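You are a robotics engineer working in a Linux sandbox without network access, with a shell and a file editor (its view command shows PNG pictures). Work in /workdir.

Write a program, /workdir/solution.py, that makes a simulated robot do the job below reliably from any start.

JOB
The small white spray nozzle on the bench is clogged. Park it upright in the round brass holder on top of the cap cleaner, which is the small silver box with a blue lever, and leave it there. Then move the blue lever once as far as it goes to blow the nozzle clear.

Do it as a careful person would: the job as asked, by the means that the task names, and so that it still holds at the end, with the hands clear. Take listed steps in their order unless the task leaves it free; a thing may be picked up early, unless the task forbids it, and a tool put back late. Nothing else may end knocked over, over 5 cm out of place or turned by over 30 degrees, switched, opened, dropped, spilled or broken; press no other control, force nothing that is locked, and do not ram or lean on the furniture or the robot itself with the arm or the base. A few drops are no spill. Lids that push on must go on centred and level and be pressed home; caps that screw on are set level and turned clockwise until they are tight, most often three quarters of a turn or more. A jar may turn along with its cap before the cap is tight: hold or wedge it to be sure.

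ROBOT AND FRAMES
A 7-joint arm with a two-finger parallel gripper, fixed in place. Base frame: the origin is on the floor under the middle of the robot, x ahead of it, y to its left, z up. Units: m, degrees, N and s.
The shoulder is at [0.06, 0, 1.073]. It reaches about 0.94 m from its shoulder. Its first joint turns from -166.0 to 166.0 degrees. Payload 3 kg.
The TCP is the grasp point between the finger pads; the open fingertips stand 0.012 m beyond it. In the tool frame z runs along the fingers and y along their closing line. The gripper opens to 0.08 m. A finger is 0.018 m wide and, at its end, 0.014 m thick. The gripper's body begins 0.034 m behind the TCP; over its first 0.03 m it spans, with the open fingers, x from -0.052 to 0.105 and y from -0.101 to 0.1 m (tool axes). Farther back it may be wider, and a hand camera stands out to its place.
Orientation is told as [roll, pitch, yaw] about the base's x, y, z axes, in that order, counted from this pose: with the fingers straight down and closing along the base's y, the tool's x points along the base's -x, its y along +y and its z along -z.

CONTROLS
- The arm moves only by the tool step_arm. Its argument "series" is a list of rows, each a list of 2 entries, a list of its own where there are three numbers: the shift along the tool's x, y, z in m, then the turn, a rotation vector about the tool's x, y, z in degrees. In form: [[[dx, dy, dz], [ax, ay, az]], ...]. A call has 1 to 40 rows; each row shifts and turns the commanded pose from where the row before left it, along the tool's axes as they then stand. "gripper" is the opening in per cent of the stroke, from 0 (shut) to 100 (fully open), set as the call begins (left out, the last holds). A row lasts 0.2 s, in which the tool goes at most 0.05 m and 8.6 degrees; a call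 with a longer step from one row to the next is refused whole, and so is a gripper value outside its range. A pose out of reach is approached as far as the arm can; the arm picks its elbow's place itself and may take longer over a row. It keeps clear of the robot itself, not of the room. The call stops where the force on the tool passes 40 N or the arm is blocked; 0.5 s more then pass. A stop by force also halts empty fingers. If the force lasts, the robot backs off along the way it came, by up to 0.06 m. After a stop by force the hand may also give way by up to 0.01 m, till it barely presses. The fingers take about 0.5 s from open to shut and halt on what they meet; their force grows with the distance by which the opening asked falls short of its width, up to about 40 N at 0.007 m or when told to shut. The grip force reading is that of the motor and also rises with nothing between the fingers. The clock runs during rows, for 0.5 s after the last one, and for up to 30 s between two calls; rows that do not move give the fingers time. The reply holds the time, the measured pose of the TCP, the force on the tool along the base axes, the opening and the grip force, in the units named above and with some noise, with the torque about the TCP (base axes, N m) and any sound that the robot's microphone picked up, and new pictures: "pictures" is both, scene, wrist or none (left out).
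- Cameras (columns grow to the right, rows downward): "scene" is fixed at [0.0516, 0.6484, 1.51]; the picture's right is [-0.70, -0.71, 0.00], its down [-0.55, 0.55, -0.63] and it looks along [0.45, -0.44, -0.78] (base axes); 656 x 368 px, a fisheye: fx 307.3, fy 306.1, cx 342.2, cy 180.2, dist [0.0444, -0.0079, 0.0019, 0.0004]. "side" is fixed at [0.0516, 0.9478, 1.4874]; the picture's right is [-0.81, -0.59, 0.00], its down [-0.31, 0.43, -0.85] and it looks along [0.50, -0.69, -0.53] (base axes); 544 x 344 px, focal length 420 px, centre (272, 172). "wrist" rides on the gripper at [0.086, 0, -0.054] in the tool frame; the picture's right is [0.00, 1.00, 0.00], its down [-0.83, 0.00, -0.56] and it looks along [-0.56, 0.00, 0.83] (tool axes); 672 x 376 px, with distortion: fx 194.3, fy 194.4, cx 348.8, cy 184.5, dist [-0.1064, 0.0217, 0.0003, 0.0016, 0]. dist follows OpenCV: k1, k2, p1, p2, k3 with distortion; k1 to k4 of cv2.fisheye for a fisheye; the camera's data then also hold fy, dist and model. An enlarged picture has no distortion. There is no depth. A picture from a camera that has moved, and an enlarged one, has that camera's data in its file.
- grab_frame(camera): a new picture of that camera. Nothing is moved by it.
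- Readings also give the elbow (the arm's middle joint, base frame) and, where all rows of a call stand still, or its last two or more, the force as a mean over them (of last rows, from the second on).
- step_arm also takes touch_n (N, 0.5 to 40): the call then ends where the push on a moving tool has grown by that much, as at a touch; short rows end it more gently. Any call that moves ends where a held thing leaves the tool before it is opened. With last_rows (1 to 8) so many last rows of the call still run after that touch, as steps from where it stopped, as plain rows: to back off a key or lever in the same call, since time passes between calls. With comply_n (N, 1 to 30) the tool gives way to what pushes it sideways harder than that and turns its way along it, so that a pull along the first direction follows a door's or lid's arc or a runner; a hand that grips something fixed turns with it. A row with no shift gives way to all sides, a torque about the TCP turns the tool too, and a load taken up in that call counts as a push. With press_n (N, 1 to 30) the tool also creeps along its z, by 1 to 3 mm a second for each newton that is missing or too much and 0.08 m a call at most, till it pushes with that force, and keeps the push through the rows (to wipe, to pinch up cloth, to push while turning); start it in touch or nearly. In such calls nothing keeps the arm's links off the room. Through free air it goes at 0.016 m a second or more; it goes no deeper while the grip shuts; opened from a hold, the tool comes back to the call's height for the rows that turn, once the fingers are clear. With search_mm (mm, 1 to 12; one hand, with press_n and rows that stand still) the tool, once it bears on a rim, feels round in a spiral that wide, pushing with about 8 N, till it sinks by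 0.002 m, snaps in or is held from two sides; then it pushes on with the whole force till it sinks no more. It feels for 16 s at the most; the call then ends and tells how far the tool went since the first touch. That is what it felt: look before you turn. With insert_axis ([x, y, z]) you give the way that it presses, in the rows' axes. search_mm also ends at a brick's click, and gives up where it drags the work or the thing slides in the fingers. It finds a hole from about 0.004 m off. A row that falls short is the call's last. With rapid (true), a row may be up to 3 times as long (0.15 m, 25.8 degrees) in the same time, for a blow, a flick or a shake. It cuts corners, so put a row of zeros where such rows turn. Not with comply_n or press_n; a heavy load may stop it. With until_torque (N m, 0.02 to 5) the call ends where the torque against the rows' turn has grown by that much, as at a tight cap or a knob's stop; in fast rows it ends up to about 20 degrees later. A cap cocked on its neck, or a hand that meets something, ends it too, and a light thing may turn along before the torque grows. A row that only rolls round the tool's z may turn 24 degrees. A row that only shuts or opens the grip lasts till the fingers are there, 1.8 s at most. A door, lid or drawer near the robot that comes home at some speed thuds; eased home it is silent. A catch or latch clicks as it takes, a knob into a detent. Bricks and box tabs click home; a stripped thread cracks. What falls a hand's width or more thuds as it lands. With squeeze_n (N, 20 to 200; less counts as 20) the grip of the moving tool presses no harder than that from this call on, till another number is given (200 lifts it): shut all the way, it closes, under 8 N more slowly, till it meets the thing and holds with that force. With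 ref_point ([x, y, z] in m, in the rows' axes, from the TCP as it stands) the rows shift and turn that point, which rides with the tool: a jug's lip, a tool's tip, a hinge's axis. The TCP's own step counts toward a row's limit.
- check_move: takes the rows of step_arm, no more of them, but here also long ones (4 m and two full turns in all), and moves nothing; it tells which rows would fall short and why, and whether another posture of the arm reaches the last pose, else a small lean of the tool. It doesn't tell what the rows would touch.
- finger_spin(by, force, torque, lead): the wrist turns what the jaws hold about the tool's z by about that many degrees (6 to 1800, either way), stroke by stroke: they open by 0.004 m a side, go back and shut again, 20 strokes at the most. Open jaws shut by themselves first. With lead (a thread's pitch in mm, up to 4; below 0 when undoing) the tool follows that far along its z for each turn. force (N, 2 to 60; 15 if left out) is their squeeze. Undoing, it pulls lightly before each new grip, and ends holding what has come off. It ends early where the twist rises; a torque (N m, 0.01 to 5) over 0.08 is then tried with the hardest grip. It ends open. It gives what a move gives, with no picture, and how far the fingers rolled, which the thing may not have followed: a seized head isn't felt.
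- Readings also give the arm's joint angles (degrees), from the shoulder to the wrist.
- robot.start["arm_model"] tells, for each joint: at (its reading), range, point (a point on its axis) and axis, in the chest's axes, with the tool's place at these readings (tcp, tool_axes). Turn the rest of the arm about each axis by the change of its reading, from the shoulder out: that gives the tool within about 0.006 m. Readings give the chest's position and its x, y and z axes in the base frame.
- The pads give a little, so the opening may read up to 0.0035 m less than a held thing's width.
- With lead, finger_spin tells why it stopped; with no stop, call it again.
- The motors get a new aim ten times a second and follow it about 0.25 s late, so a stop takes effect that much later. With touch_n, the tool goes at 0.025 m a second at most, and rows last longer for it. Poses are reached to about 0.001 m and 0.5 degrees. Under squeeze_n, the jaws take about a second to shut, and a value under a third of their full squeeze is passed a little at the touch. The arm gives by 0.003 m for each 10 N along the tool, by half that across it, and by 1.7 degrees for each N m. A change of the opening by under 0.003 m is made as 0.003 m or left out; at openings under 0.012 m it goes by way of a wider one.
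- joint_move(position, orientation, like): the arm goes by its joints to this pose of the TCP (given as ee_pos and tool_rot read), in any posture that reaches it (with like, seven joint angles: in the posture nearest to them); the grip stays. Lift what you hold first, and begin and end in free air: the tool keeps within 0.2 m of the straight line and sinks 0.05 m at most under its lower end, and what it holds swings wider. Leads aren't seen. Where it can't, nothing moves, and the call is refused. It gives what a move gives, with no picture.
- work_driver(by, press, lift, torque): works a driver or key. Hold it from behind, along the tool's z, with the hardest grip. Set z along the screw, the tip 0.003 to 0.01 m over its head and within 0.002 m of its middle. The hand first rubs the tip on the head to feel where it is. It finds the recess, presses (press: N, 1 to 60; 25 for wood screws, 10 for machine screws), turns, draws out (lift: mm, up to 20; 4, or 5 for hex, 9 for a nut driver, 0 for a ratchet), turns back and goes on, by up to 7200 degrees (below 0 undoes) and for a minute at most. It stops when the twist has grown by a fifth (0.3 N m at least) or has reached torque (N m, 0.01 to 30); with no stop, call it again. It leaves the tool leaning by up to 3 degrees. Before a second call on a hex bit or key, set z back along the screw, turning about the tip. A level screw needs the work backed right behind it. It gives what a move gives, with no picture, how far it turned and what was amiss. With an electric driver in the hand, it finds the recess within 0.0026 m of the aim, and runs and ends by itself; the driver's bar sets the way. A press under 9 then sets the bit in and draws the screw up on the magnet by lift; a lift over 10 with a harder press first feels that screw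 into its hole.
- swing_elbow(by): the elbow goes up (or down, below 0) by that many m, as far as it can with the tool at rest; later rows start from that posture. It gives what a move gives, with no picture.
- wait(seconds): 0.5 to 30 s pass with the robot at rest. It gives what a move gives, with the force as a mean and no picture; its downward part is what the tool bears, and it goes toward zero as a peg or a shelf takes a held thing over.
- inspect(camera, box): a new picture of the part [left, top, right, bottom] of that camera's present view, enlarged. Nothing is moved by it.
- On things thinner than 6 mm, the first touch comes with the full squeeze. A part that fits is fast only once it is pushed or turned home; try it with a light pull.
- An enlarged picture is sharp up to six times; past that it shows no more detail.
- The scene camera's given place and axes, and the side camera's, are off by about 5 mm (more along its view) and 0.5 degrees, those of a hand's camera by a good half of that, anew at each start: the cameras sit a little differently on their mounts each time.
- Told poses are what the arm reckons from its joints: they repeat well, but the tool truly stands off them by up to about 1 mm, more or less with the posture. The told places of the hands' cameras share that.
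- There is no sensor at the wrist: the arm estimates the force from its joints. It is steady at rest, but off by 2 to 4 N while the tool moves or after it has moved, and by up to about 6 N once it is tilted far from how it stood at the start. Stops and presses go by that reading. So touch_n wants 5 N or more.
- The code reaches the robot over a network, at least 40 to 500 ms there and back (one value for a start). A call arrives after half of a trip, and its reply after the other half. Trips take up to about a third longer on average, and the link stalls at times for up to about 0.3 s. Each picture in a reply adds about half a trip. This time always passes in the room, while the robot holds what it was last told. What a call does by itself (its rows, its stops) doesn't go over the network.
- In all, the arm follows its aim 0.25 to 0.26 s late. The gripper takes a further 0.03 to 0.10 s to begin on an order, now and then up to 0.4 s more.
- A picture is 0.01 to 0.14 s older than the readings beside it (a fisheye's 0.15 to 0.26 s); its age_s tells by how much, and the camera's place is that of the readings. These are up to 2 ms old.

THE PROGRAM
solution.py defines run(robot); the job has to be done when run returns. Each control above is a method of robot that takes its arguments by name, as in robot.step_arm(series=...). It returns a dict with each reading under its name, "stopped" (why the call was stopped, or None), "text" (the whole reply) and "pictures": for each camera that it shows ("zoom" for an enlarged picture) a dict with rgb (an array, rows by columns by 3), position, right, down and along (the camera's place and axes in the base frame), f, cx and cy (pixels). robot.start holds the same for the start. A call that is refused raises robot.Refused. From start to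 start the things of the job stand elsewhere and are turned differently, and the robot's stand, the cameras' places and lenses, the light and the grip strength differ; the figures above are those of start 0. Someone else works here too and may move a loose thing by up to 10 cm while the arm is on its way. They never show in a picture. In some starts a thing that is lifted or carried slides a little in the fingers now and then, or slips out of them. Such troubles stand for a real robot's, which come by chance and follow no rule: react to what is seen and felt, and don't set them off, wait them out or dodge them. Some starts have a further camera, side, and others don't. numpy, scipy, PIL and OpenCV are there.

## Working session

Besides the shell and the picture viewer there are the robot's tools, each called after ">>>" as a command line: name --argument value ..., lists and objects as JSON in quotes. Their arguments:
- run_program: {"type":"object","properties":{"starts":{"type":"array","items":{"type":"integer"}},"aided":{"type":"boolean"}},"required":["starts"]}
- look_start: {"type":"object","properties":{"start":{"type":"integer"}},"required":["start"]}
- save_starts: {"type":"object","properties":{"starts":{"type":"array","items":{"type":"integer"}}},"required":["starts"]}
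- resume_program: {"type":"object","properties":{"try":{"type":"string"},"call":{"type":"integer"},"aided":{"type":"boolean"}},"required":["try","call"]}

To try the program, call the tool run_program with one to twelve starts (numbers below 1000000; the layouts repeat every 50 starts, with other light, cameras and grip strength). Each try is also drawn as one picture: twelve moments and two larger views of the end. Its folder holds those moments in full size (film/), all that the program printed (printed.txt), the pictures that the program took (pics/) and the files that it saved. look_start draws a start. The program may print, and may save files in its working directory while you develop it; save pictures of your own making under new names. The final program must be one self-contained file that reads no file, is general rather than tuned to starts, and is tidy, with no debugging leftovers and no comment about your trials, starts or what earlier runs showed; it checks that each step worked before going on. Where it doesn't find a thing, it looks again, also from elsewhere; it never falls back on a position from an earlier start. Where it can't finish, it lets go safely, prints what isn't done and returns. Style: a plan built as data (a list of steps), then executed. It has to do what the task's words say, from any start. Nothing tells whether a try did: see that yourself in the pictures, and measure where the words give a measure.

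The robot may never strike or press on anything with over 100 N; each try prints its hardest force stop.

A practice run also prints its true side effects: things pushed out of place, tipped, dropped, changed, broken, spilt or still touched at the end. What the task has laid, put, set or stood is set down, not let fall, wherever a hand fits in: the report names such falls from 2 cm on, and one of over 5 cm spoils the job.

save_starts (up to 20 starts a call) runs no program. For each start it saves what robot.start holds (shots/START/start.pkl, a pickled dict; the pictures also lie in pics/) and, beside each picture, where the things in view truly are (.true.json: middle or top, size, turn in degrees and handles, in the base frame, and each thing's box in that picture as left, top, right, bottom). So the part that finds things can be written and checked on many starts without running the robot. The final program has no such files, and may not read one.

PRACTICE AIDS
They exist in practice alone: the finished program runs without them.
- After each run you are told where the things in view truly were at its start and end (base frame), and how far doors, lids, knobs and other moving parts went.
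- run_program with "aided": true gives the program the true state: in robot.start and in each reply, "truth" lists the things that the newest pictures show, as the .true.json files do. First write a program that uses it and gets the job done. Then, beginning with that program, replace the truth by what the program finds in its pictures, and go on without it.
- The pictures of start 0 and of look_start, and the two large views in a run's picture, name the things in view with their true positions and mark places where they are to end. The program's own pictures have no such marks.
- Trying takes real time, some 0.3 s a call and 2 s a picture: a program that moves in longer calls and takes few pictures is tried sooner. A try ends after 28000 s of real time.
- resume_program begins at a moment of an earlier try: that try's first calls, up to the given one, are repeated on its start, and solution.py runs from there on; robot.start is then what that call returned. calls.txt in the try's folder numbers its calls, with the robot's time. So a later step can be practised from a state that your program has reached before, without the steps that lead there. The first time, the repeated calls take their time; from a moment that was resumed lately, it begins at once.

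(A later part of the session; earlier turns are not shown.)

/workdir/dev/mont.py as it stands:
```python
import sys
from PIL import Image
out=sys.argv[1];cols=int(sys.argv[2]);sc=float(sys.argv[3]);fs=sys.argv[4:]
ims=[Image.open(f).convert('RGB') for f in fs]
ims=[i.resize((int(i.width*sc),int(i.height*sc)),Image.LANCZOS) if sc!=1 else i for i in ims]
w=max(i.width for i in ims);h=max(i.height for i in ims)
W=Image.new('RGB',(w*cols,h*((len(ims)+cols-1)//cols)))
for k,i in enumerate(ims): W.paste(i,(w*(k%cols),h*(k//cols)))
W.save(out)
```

```bash
cd /workdir; cat solution.py; cat runs/011_start0/log.txt | head -50; ls runs/011_start0 runs/011_start0/pics
```

```text
import numpy as np, cv2, pickle
from scipy.spatial.transform import Rotation as Rot
R0=np.diag([-1.,1.,-1.])
def rot_of(rpy): return Rot.from_euler('xyz',rpy,degrees=True).as_matrix()@R0
def down(yaw,tilt=0):
    return Rot.from_euler('z',yaw,degrees=True).as_matrix()@Rot.from_euler('y',tilt,degrees=True).as_matrix()@R0
class Arm:
    def __init__(s,robot):
        s.r=robot; s.note(robot.start)
    def note(s,rep):
        s.last=rep; s.p=np.array(rep['ee_pos'],float); s.R=rot_of(rep['tool_rot']); return rep
    def rows(s,p,R,step=0.04,turn=8):
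        rv=Rot.from_matrix(s.R.T@R).as_rotvec()
        n=max(1,int(np.ceil(max(np.linalg.norm(p-s.p)/step,np.degrees(np.linalg.norm(rv))/turn))))
        out=[];Rk=s.R
        for k in range(n):
            out.append([(Rk.T@(p-s.p)/n).tolist(),np.degrees(rv/n).tolist()])
            Rk=Rk@Rot.from_rotvec(rv/n).as_matrix()
        return out
    def go(s,p,R=None,step=0.04,**kw):
        R=s.R if R is None else R
        rows=s.rows(np.array(p,float),R,step)
        rep=s.note(s.r.step_arm(series=rows,**kw))
        LOG('go',np.round(p,4),'->',s.p,rep['tool_rot'],'F',rep['wrist_force'],'gap',rep['finger_gap'],rep['stopped'],rep['joint angles'])
        return rep
def truth(rep):
    return {t['name']:t for t in (rep['truth'] if isinstance(rep['truth'],list) else rep['truth']['things'])}
def project(c,P):
    P=np.atleast_2d(P)-c['position']
    x=P@c['right']/(P@c['along']);y=P@c['down']/(P@c['along'])
    if c.get('model')=='radial':
        k1,k2,p1,p2,k3=c['dist'];r=x*x+y*y;g=1+k1*r+k2*r*r+k3*r**3
        x,y=x*g+2*p1*x*y+p2*(r+2*x*x),y*g+p1*(r+2*y*y)+2*p2*x*y
    return np.stack([c['f']*x+c['cx'],c.get('fy',c['f'])*y+c['cy']],1)
def lean(az,tilt):
    a,t=np.radians([az,tilt]);h=np.array([np.cos(a),np.sin(a),0]);Z=np.array([0,0,1.])
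    z=h*np.sin(t)-Z*np.cos(t);x=h*np.cos(t)+Z*np.sin(t)
    return np.stack([x,np.cross(z,x),z],1)
def LOG(*a):
    with open('log.txt','a') as f: print(*a,file=f)
class Kin:
    def __init__(s,start):
        m=start['arm_model']; s.at=np.radians(m['at']); s.lim=np.radians(m['range'])
        C=np.array(start['chest position'])
        s.pt=np.array(m['point'])+C; s.ax=np.array(m['axis']); s.ax/=np.linalg.norm(s.ax,axis=1)[:,None]
        s.tcp=np.array(m['tcp'])+C; s.R=np.array(m['tool_axes']).T
    def fk(s,q):
        R=np.eye(3);t=np.zeros(3);P=[];A=[]
        Rs=Rot.from_rotvec(s.ax*(q-s.at)[:,None]).as_matrix()
        for i in range(7):
            P.append(R@s.pt[i]+t);A.append(R@s.ax[i])
            t=t+R@(s.pt[i]-Rs[i]@s.pt[i]);R=R@Rs[i]
        return R@s.tcp+t,R@s.R,np.array(P),np.array(A)
    def step(s,q,p,R,it=3):
        for _ in range(it):
            x,Rx,P,A=s.fk(q)
            J=np.vstack([np.cross(A,x-P).T,A.T]);e=np.r_[p-x,Rot.from_matrix(R@Rx.T).as_rotvec()]
            q=np.clip(q+J.T@np.linalg.solve(J@J.T+1e-4*np.eye(6),e),s.lim[:,0],s.lim[:,1])
        return q
def run(robot):
    a=Arm(robot);k=Kin(robot.start);Z=np.array([0,0,1.])
    T=truth(robot.start)
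    sp=np.array(T['cap cleaner spigot']['top']); nz=np.array(T['clogged nozzle']['centre'])
    U=np.array(T['cap cleaner air lever']['axis']);U/=np.linalg.norm(U);V=np.cross(Z,U)
    au=np.degrees(np.arctan2(U[1],U[0]));av=au+90
    S=np.array([.06,0,0]);data=[];st=[180.,0.]
    def P(u,v,z,r):
        d=sp*[1,1,0]+u*U+v*V-S; return S+d*min(1,r/np.linalg.norm(d))+z*Z
    def mv(p,az,th,tag):
        rad=np.degrees(np.arctan2(p[1],p[0]-.06))
        az=rad+np.clip((az-rad-10+180)%360-180+10 if tag!='B' else 0,-400,400) if False else az
        n=max(1,int(abs(az-st[0])/80)+1);p0=a.p.copy();a0,t0=st
        for i in range(1,n+1):
            a.go(p0+(p-p0)*i/n,lean(a0+(az-a0)*i/n,t0+(th-t0)*i/n),pictures='wrist' if i==n else 'none')
        st[:]=az,th
        data.append((tag,a.last))
    def zoom(P,w,tag):
        c=a.last['pictures']['wrist'];u,v=project(c,P)[0]
        try: data.append((tag,robot.inspect(camera='wrist',box=[int(u-w),int(v-w*.56),int(u+w),int(v+w*.56)])))
        except robot.Refused as e: LOG(e)
    data.append(('start',robot.start))
    p=a.p.copy();rad=np.degrees(np.arctan2(p[1],p[0]-.06))
    for d in (-60,40,140): mv(p,rad+180+d,0,'spin')
    for u in (.33,.11,-.11,-.33): mv(P(u,-.17,1.2,.62),av+180,0,'A')
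    for u in (-.27,-.09,.09,.27):
        p=P(u,-.03,1.2,.7);rad=np.degrees(np.arctan2(p[1],p[0]-.06))
        mv(p,min(av,rad-5)+360,20,'B')
        if abs(u)<.1: zoom(sp,75,'holderB')
    mv(P(-.03,-.03,1.1,.8),au+48+360,30,'H');zoom(sp,75,'holder');zoom(a.p,112,'fingers')
    t=truth(a.last).get('clogged nozzle')
    rad=np.degrees(np.arctan2(nz[1],nz[0]-.06));e=(nz-S)*[1,1,0];e/=np.linalg.norm(e)
    mv(a.p*[1,1,0]+1.14*Z,st[0],st[1],'up')
    mv(nz*[1,1,0]+1.14*Z-.03*e,rad+360-30,20,'N');zoom(nz,56,'nozzle')
    mv(nz*[1,1,0]+1.14*Z-.08*e,rad+270,0,'N');zoom(nz,56,'nozzle')
    mv(nz*[1,1,0]+1.14*Z-.10*e,rad+180,0,'N');zoom(nz,56,'nozzle');zoom(a.p,112,'fingers')
    pickle.dump(data,open('data.pkl','wb'))
go [0.4391 0.0847 1.2568] -> [0.4394 0.0845 1.2565] [0.0, -0.1, -47.7] F [-0.9, 1.2, 1.1] gap 0.08 None [-4.0, -30.6, 12.1, 120.7, 6.0, 89.3, 54.1]
go [0.4392 0.0846 1.2566] -> [0.439  0.0846 1.2568] [0.0, 0.0, 3.0] F [-0.8, 2.3, 1.2] gap 0.08 None [6.6, -29.9, 4.4, 120.8, 2.2, 89.0, 7.4]
go [0.4391 0.0847 1.2568] -> [0.4393 0.0845 1.2568] [0.0, 0.0, 52.5] F [-0.4, 1.1, 1.3] gap 0.08 None [16.7, -29.7, -3.0, 120.7, -1.5, 89.0, -38.4]
go [0.4392 0.0846 1.2568] -> [0.4392 0.0851 1.2566] [0.1, 0.1, 102.6] F [-2.0, 1.6, -0.5] gap 0.08 None [26.9, -30.3, -10.3, 120.7, -5.3, 89.3, -84.5]
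go [0.4391 0.0847 1.2568] -> [0.4391 0.084  1.257 ] [-0.2, 0.1, 152.8] F [-0.5, 0.6, 1.1] gap 0.08 None [37.4, -31.9, -17.9, 120.7, -9.3, 89.7, -130.8]
go [0.4601 0.1692 1.2285] -> [0.4603 0.1695 1.2288] [0.0, 0.1, 98.2] F [1.2, 0.4, 0.8] gap 0.08 None [29.8, -22.5, -5.5, 118.8, -2.2, 83.7, -73.3]
go [0.4811 0.2544 1.2   ] -> [0.4806 0.2556 1.1994] [0.1, 0.0, 45.3] F [-0.1, 0.6, 1.3] gap 0.08 None [25.6, -12.6, 5.1, 113.6, 1.3, 79.0, -15.0]
go [0.3256 0.41   1.2   ] -> [0.3247 0.4093 1.2011] [0.0, 0.1, 45.3] F [0.5, 1.4, -0.1] gap 0.08 None [34.4, -14.3, 20.1, 114.2, 5.0, 79.4, 7.7]
go [0.17   0.5656 1.2   ] -> [0.1715 0.5665 1.1993] [-0.1, 0.1, 44.7] F [-0.5, 2.2, 0.4] gap 0.08 None [44.1, 3.3, 35.9, 96.2, -2.0, 81.2, 35.6]
go [0.0209 0.6188 1.2   ] -> [0.0202 0.6183 1.2015] [-0.1, -0.5, 45.0] F [0.0, 1.2, 0.3] gap 0.08 None [56.9, 14.0, 42.8, 85.4, -10.0, 84.1, 54.9]
go [0.062  0.6438 1.201 ] -> [0.0619 0.6436 1.2008] [0.4, 6.6, 105.2] F [-1.0, 0.5, -0.2] gap 0.08 None [58.1, 28.3, 46.9, 67.5, -20.4, 98.7, -4.7]
go [0.1038 0.6693 1.2005] -> [0.1045 0.6692 1.2001] [-0.1, 13.3, 164.9] F [-0.2, 1.2, 1.0] gap 0.08 None [58.8, 33.0, 49.9, 63.0, -36.7, 99.7, -64.4]
go [0.1456 0.6947 1.2   ] -> [0.1458 0.695  1.1994] [0.0, 20.0, -134.9] F [-0.9, 1.5, 0.1] gap 0.08 None [40.3, 27.2, 60.4, 81.0, -40.4, 73.9, -122.2]
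go [0.2831 0.6504 1.2   ] -> [0.283  0.6493 1.2005] [-0.1, 20.0, -135.1] F [-0.3, 1.0, 0.1] gap 0.08 None [22.4, 22.1, 62.0, 87.9, -33.5, 67.0, -135.7]
go [0.4104 0.5231 1.2   ] -> [0.4104 0.5228 1.2001] [-0.1, 20.0, -135.1] F [-1.6, 1.0, 0.7] gap 0.08 None [-15.3, 1.5, 73.1, 105.0, -6.9, 55.2, -164.5]
go [0.5377 0.3959 1.2   ] -> [0.5376 0.3956 1.2008] [0.4, 20.0, -145.5] F [-0.2, 1.3, -0.2] gap 0.08 None [-21.8, -2.9, 60.9, 107.2, 0.5, 54.3, -175.2]
go [0.3256 0.608  1.1   ] -> [0.324  0.6075 1.101 ] [-0.2, 30.1, -177.1] F [0.5, 1.3, 1.2] gap 0.08 None [22.2, 24.2, 60.1, 98.8, -54.3, 70.2, -83.9]
go [0.324  0.6075 1.14  ] -> [0.3243 0.6075 1.1401] [0.1, 29.6, -176.8] F [1.5, 1.0, 0.3] gap 0.08 None [22.0, 22.5, 61.2, 95.1, -51.2, 73.6, -87.7]
go [0.5205 0.4042 1.14  ] -> [0.5202 0.4052 1.1408] [-0.2, 20.3, -168.8] F [0.1, 2.7, -0.3] gap 0.08 None [-21.0, 0.2, 64.7, 113.4, -14.0, 49.9, -140.1]
go [0.4829 0.3712 1.14  ] -> [0.4832 0.3708 1.1404] [0.1, 0.3, 131.1] F [-1.0, -0.6, 0.2] gap 0.08 None [-19.6, 0.7, 61.2, 107.8, -0.9, 72.0, -89.2]
go [0.4755 0.3644 1.1402] -> [0.4757 0.3635 1.1402] [0.1, -0.3, 86.4] F [0.4, 1.2, 0.7] gap 0.08 None [-19.4, -3.2, 59.3, 110.2, 3.2, 71.4, -47.6]
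go [0.4678 0.358  1.14  ] -> [0.468  0.3575 1.1403] [0.1, -0.1, 41.1] F [-0.4, 0.3, 1.7] gap 0.08 None [-27.4, -8.2, 65.5, 112.0, 8.0, 71.6, -5.8]
runs/011_start0:
calls.txt
data.pkl
film
film.png
log.txt
pics
printed.txt
solution.py

runs/011_start0/pics:
000_scene.json
000_scene.png
000_side.json
000_side.png
000_wrist.json
000_wrist.png
001_wrist.json
001_wrist.png
003_wrist.json
003_wrist.png
006_wrist.json
006_wrist.png
009_wrist.json
009_wrist.png
010_wrist.json
010_wrist.png
011_wrist.json
011_wrist.png
013_wrist.json
013_wrist.png
017_wrist.json
017_wrist.png
018_wrist.json
018_wrist.png
019_zoom.json
019_zoom.png
020_wrist.json
020_wrist.png
022_zoom.json
022_zoom.png
023_wrist.json
023_wrist.png
024_wrist.json
024_wrist.png
025_zoom.json
025_zoom.png
027_zoom.json
027_zoom.png
028_wrist.json
028_wrist.png
029_wrist.json
029_wrist.png
030_zoom.json
030_zoom.png
031_wrist.json
031_wrist.png
033_zoom.json
033_zoom.png
035_wrist.json
035_wrist.png
036_zoom.json
036_zoom.png
037_zoom.json
037_zoom.png
```

```bash
cd /workdir; python dev/mont.py /tmp/m.png 3 0.95 runs/011_start1/pics/*wrist.png; ls runs/011_start1/pics | grep png | tr '\n' ' '
```

```text
000_scene.png 000_side.png 000_wrist.png 001_wrist.png 003_wrist.png 006_wrist.png 010_wrist.png 011_wrist.png 012_wrist.png 014_wrist.png 018_wrist.png 019_wrist.png 020_zoom.png 021_wrist.png 023_zoom.png 024_wrist.png 025_wrist.png 026_zoom.png 027_zoom.png 028_wrist.png 030_wrist.png 031_zoom.png 032_wrist.png 033_zoom.png 036_wrist.png 037_zoom.png 038_zoom.png 
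```

View /tmp/m.png

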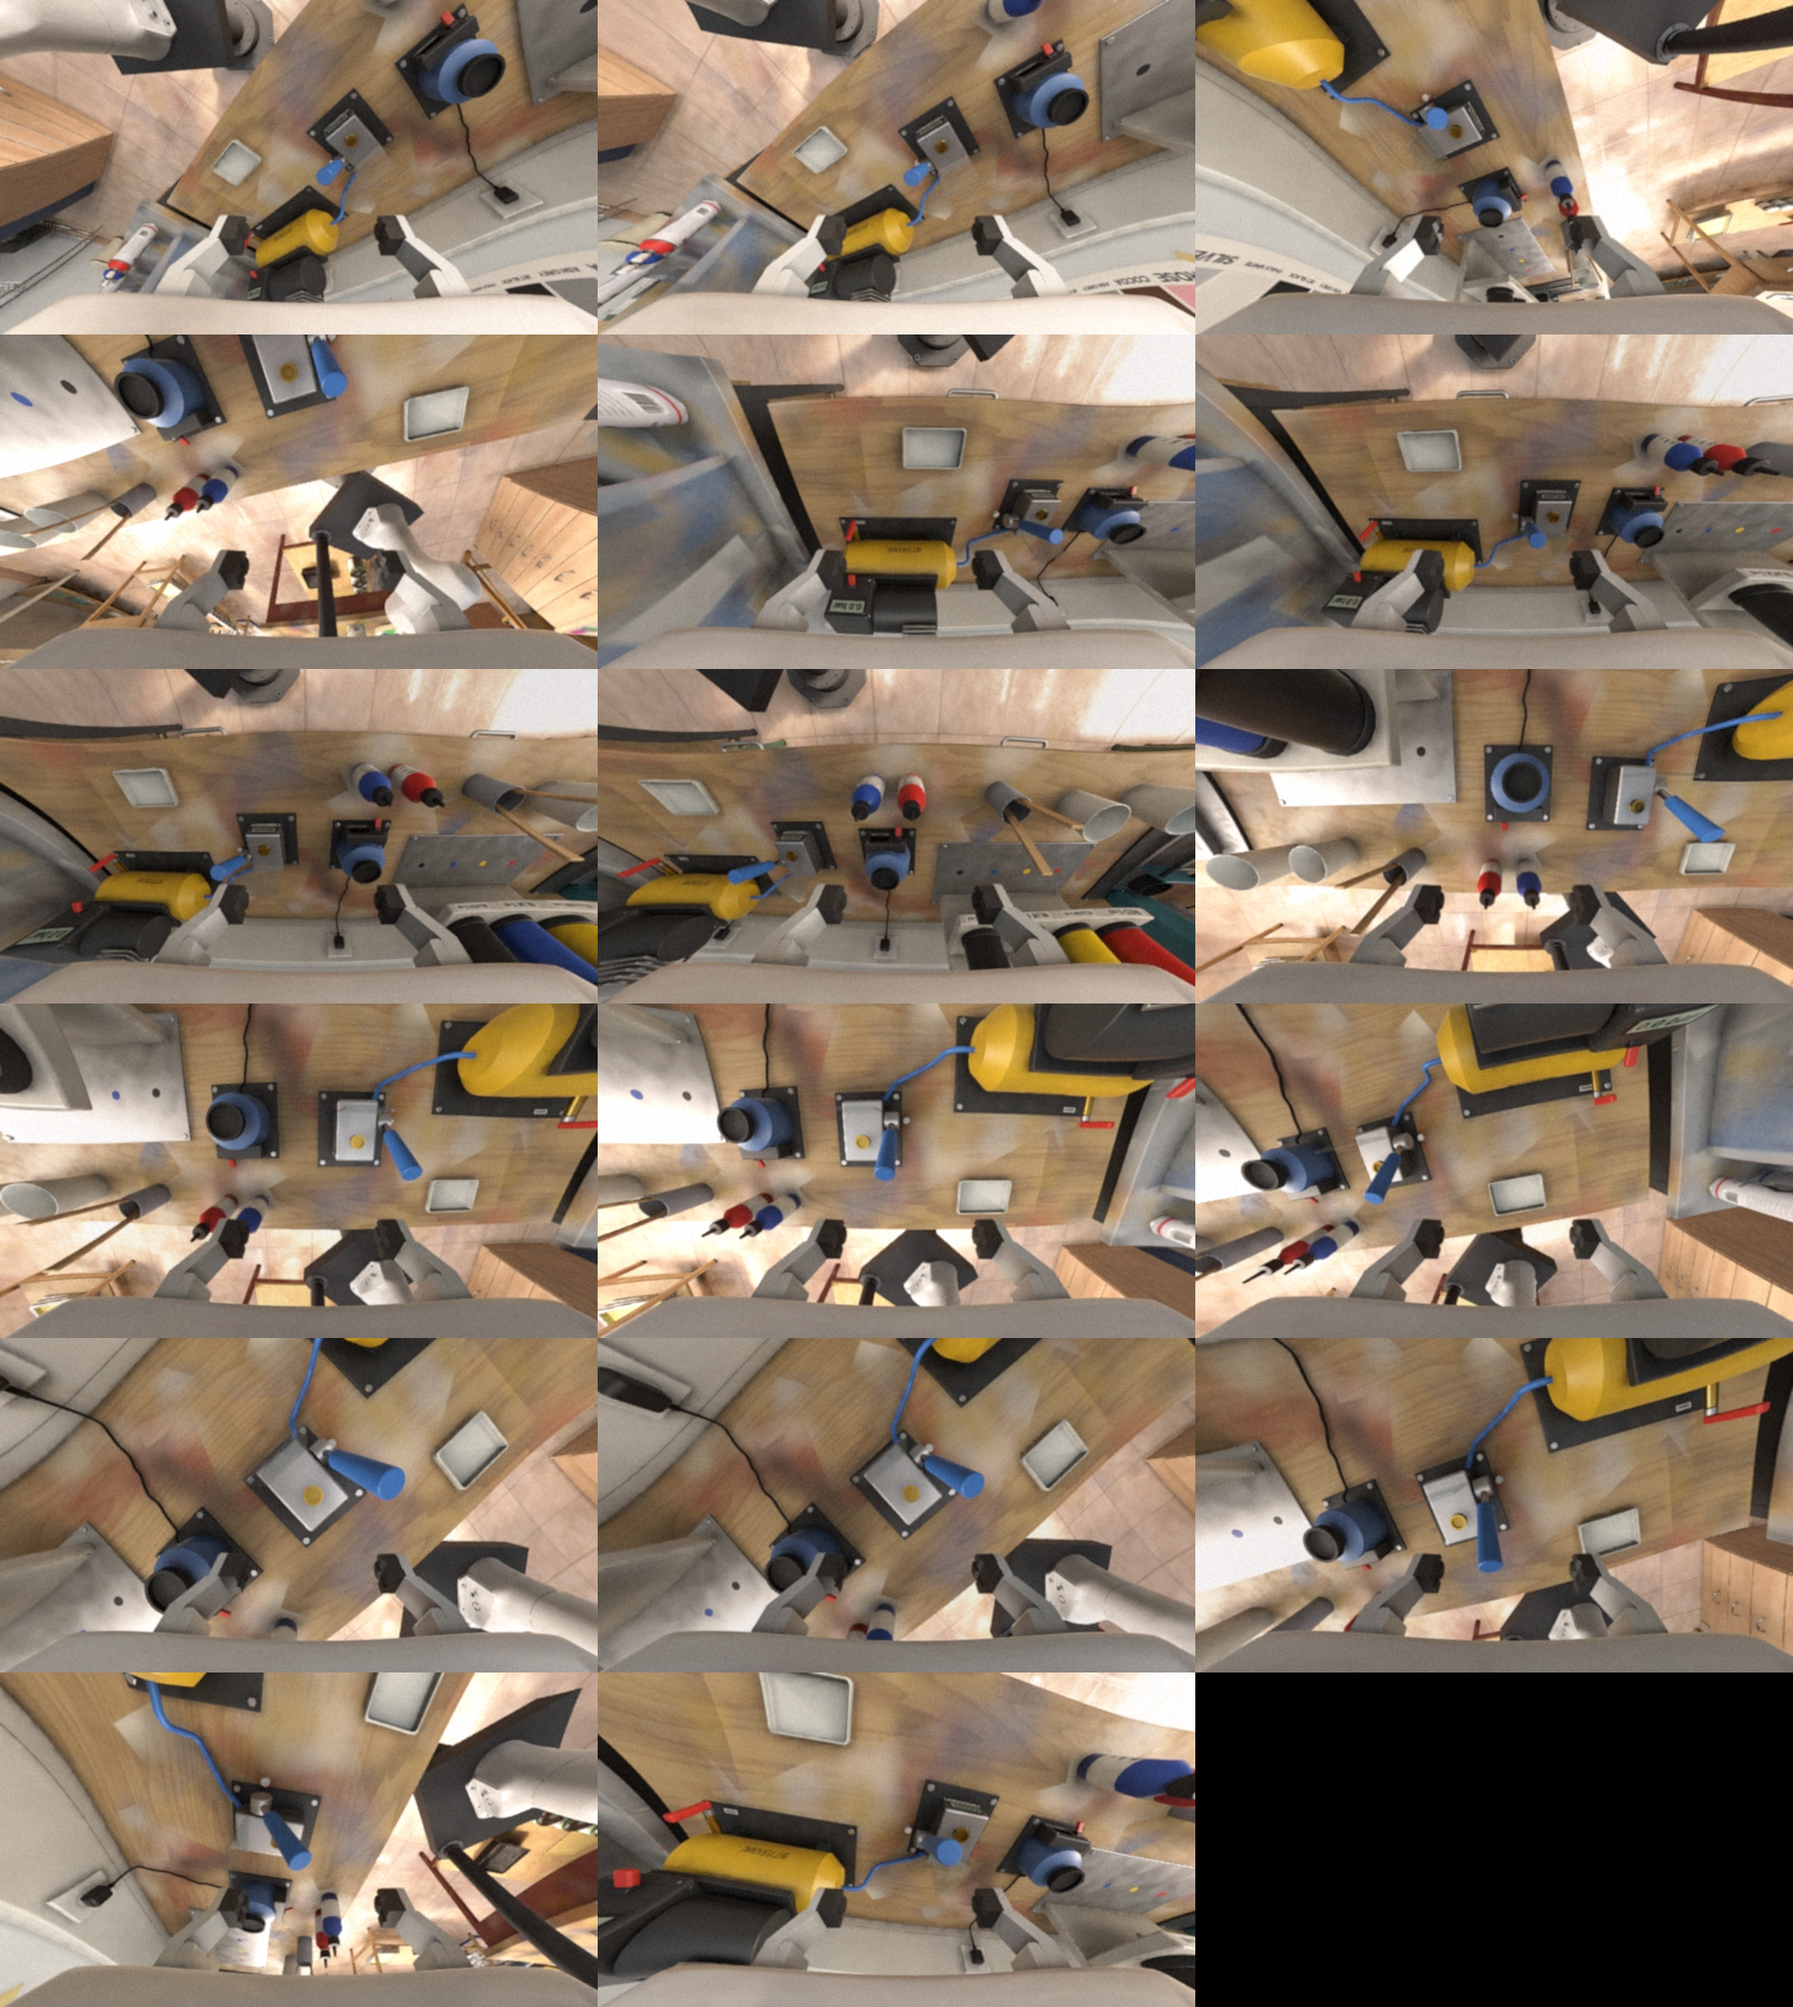

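```bash
cd /workdir; python dev/mont.py /tmp/m.png 4 0.7 runs/011_start1/pics/*zoom.png runs/011_start29/pics/*zoom.png runs/011_start28/pics/*zoom.png; ls runs/011_start29/pics/*zoom.png runs/011_start28/pics/*zoom.png | wc -l
```

```text
16
```

View /tmp/m.png

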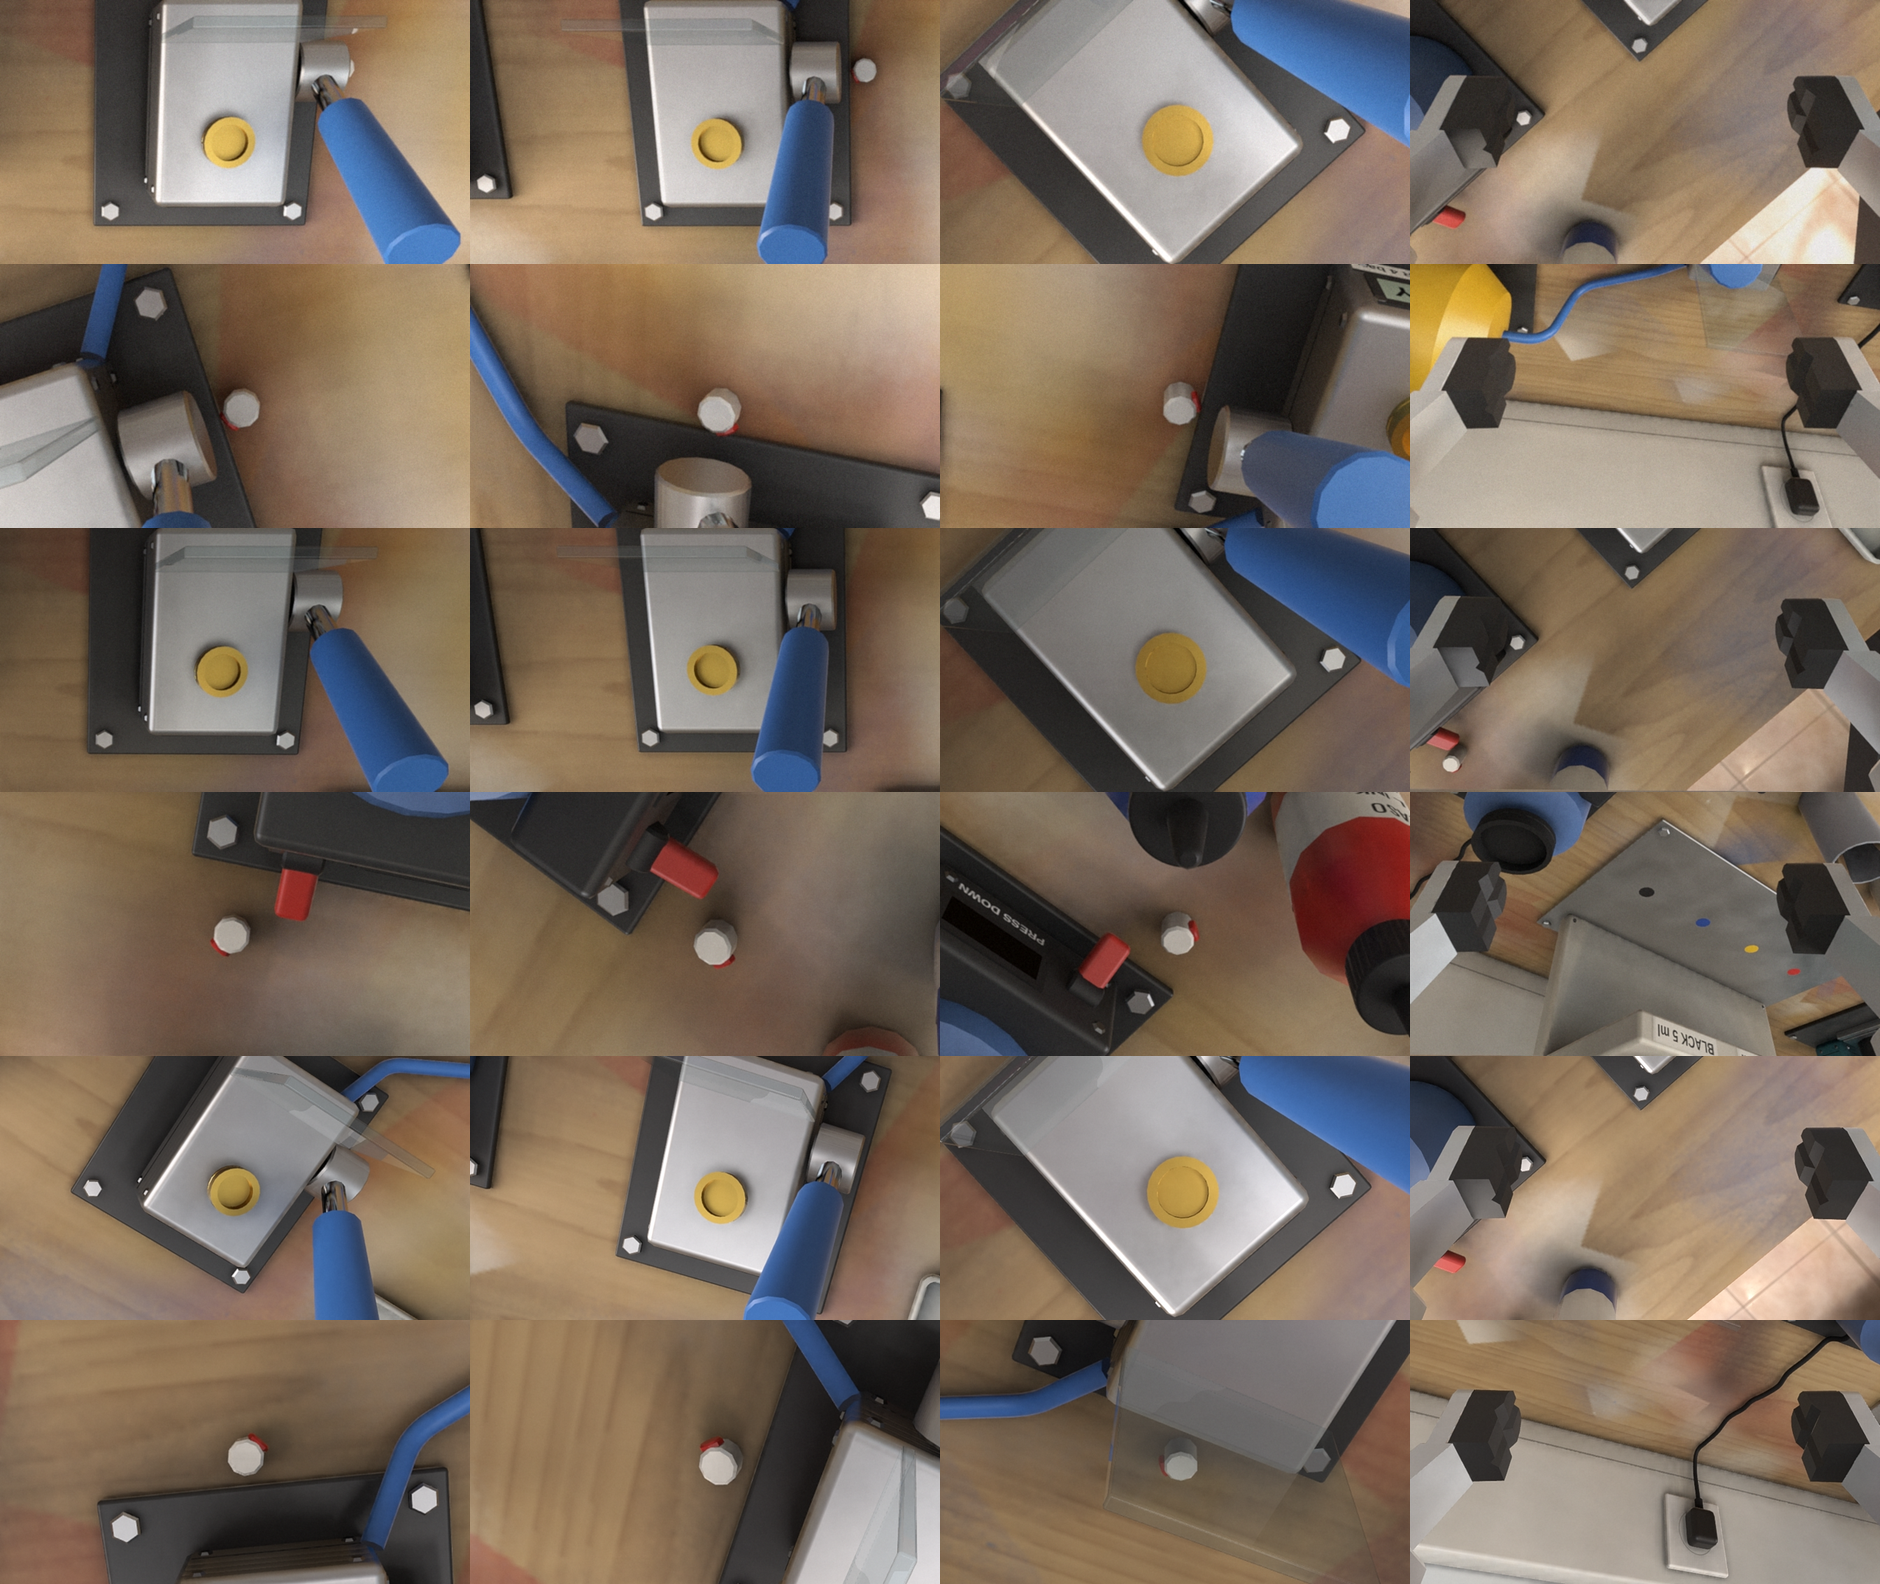

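```bash
cd /workdir; python dev/mont.py /tmp/m.png 2 1.35 runs/011_start1/pics/038_zoom.png $(ls runs/011_start39/pics/*zoom.png | sed -n '4p;8p') $(ls runs/011_start16/pics/*zoom.png | sed -n '4p'); cat runs/011_start1/pics/038_zoom.json; echo; cat runs/011_start1/pics/036_wrist.json; ls runs/006_start22/pics/*zoom.png runs/005_start11/pics/*zoom.png
```

```text
{"position": [0.2863, 0.3502, 1.194], "right": [-0.8406, 0.5417, 0.0038], "down": [0.4502, 0.6947, 0.561], "along": [0.3012, 0.4733, -0.8278], "f": 521.1, "cx": 340.4, "cy": -55.1, "age_s": 0.026}
{"position": [0.2862, 0.3506, 1.1939], "right": [-0.8387, 0.5446, 0.0036], "down": [0.4526, 0.6932, 0.5609], "along": [0.3029, 0.472, -0.8279], "f": 194.3, "cx": 348.8, "cy": 184.5, "fy": 194.4, "dist": [-0.1064, 0.0217, 0.0003, 0.0016, 0], "model": "radial", "age_s": 0.044}runs/005_start11/pics/009_zoom.png
runs/005_start11/pics/014_zoom.png
runs/005_start11/pics/016_zoom.png
runs/005_start11/pics/020_zoom.png
runs/005_start11/pics/024_zoom.png
runs/005_start11/pics/026_zoom.png
runs/005_start11/pics/032_zoom.png
runs/005_start11/pics/034_zoom.png
runs/005_start11/pics/039_zoom.png
runs/005_start11/pics/041_zoom.png
runs/005_start11/pics/044_zoom.png
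runs/005_start11/pics/046_zoom.png
runs/005_start11/pics/052_zoom.png
runs/005_start11/pics/057_zoom.png
runs/005_start11/pics/061_zoom.png
runs/006_start22/pics/028_zoom.png
runs/006_start22/pics/033_zoom.png
runs/006_start22/pics/051_zoom.png
runs/006_start22/pics/061_zoom.png
runs/006_start22/pics/062_zoom.png
```

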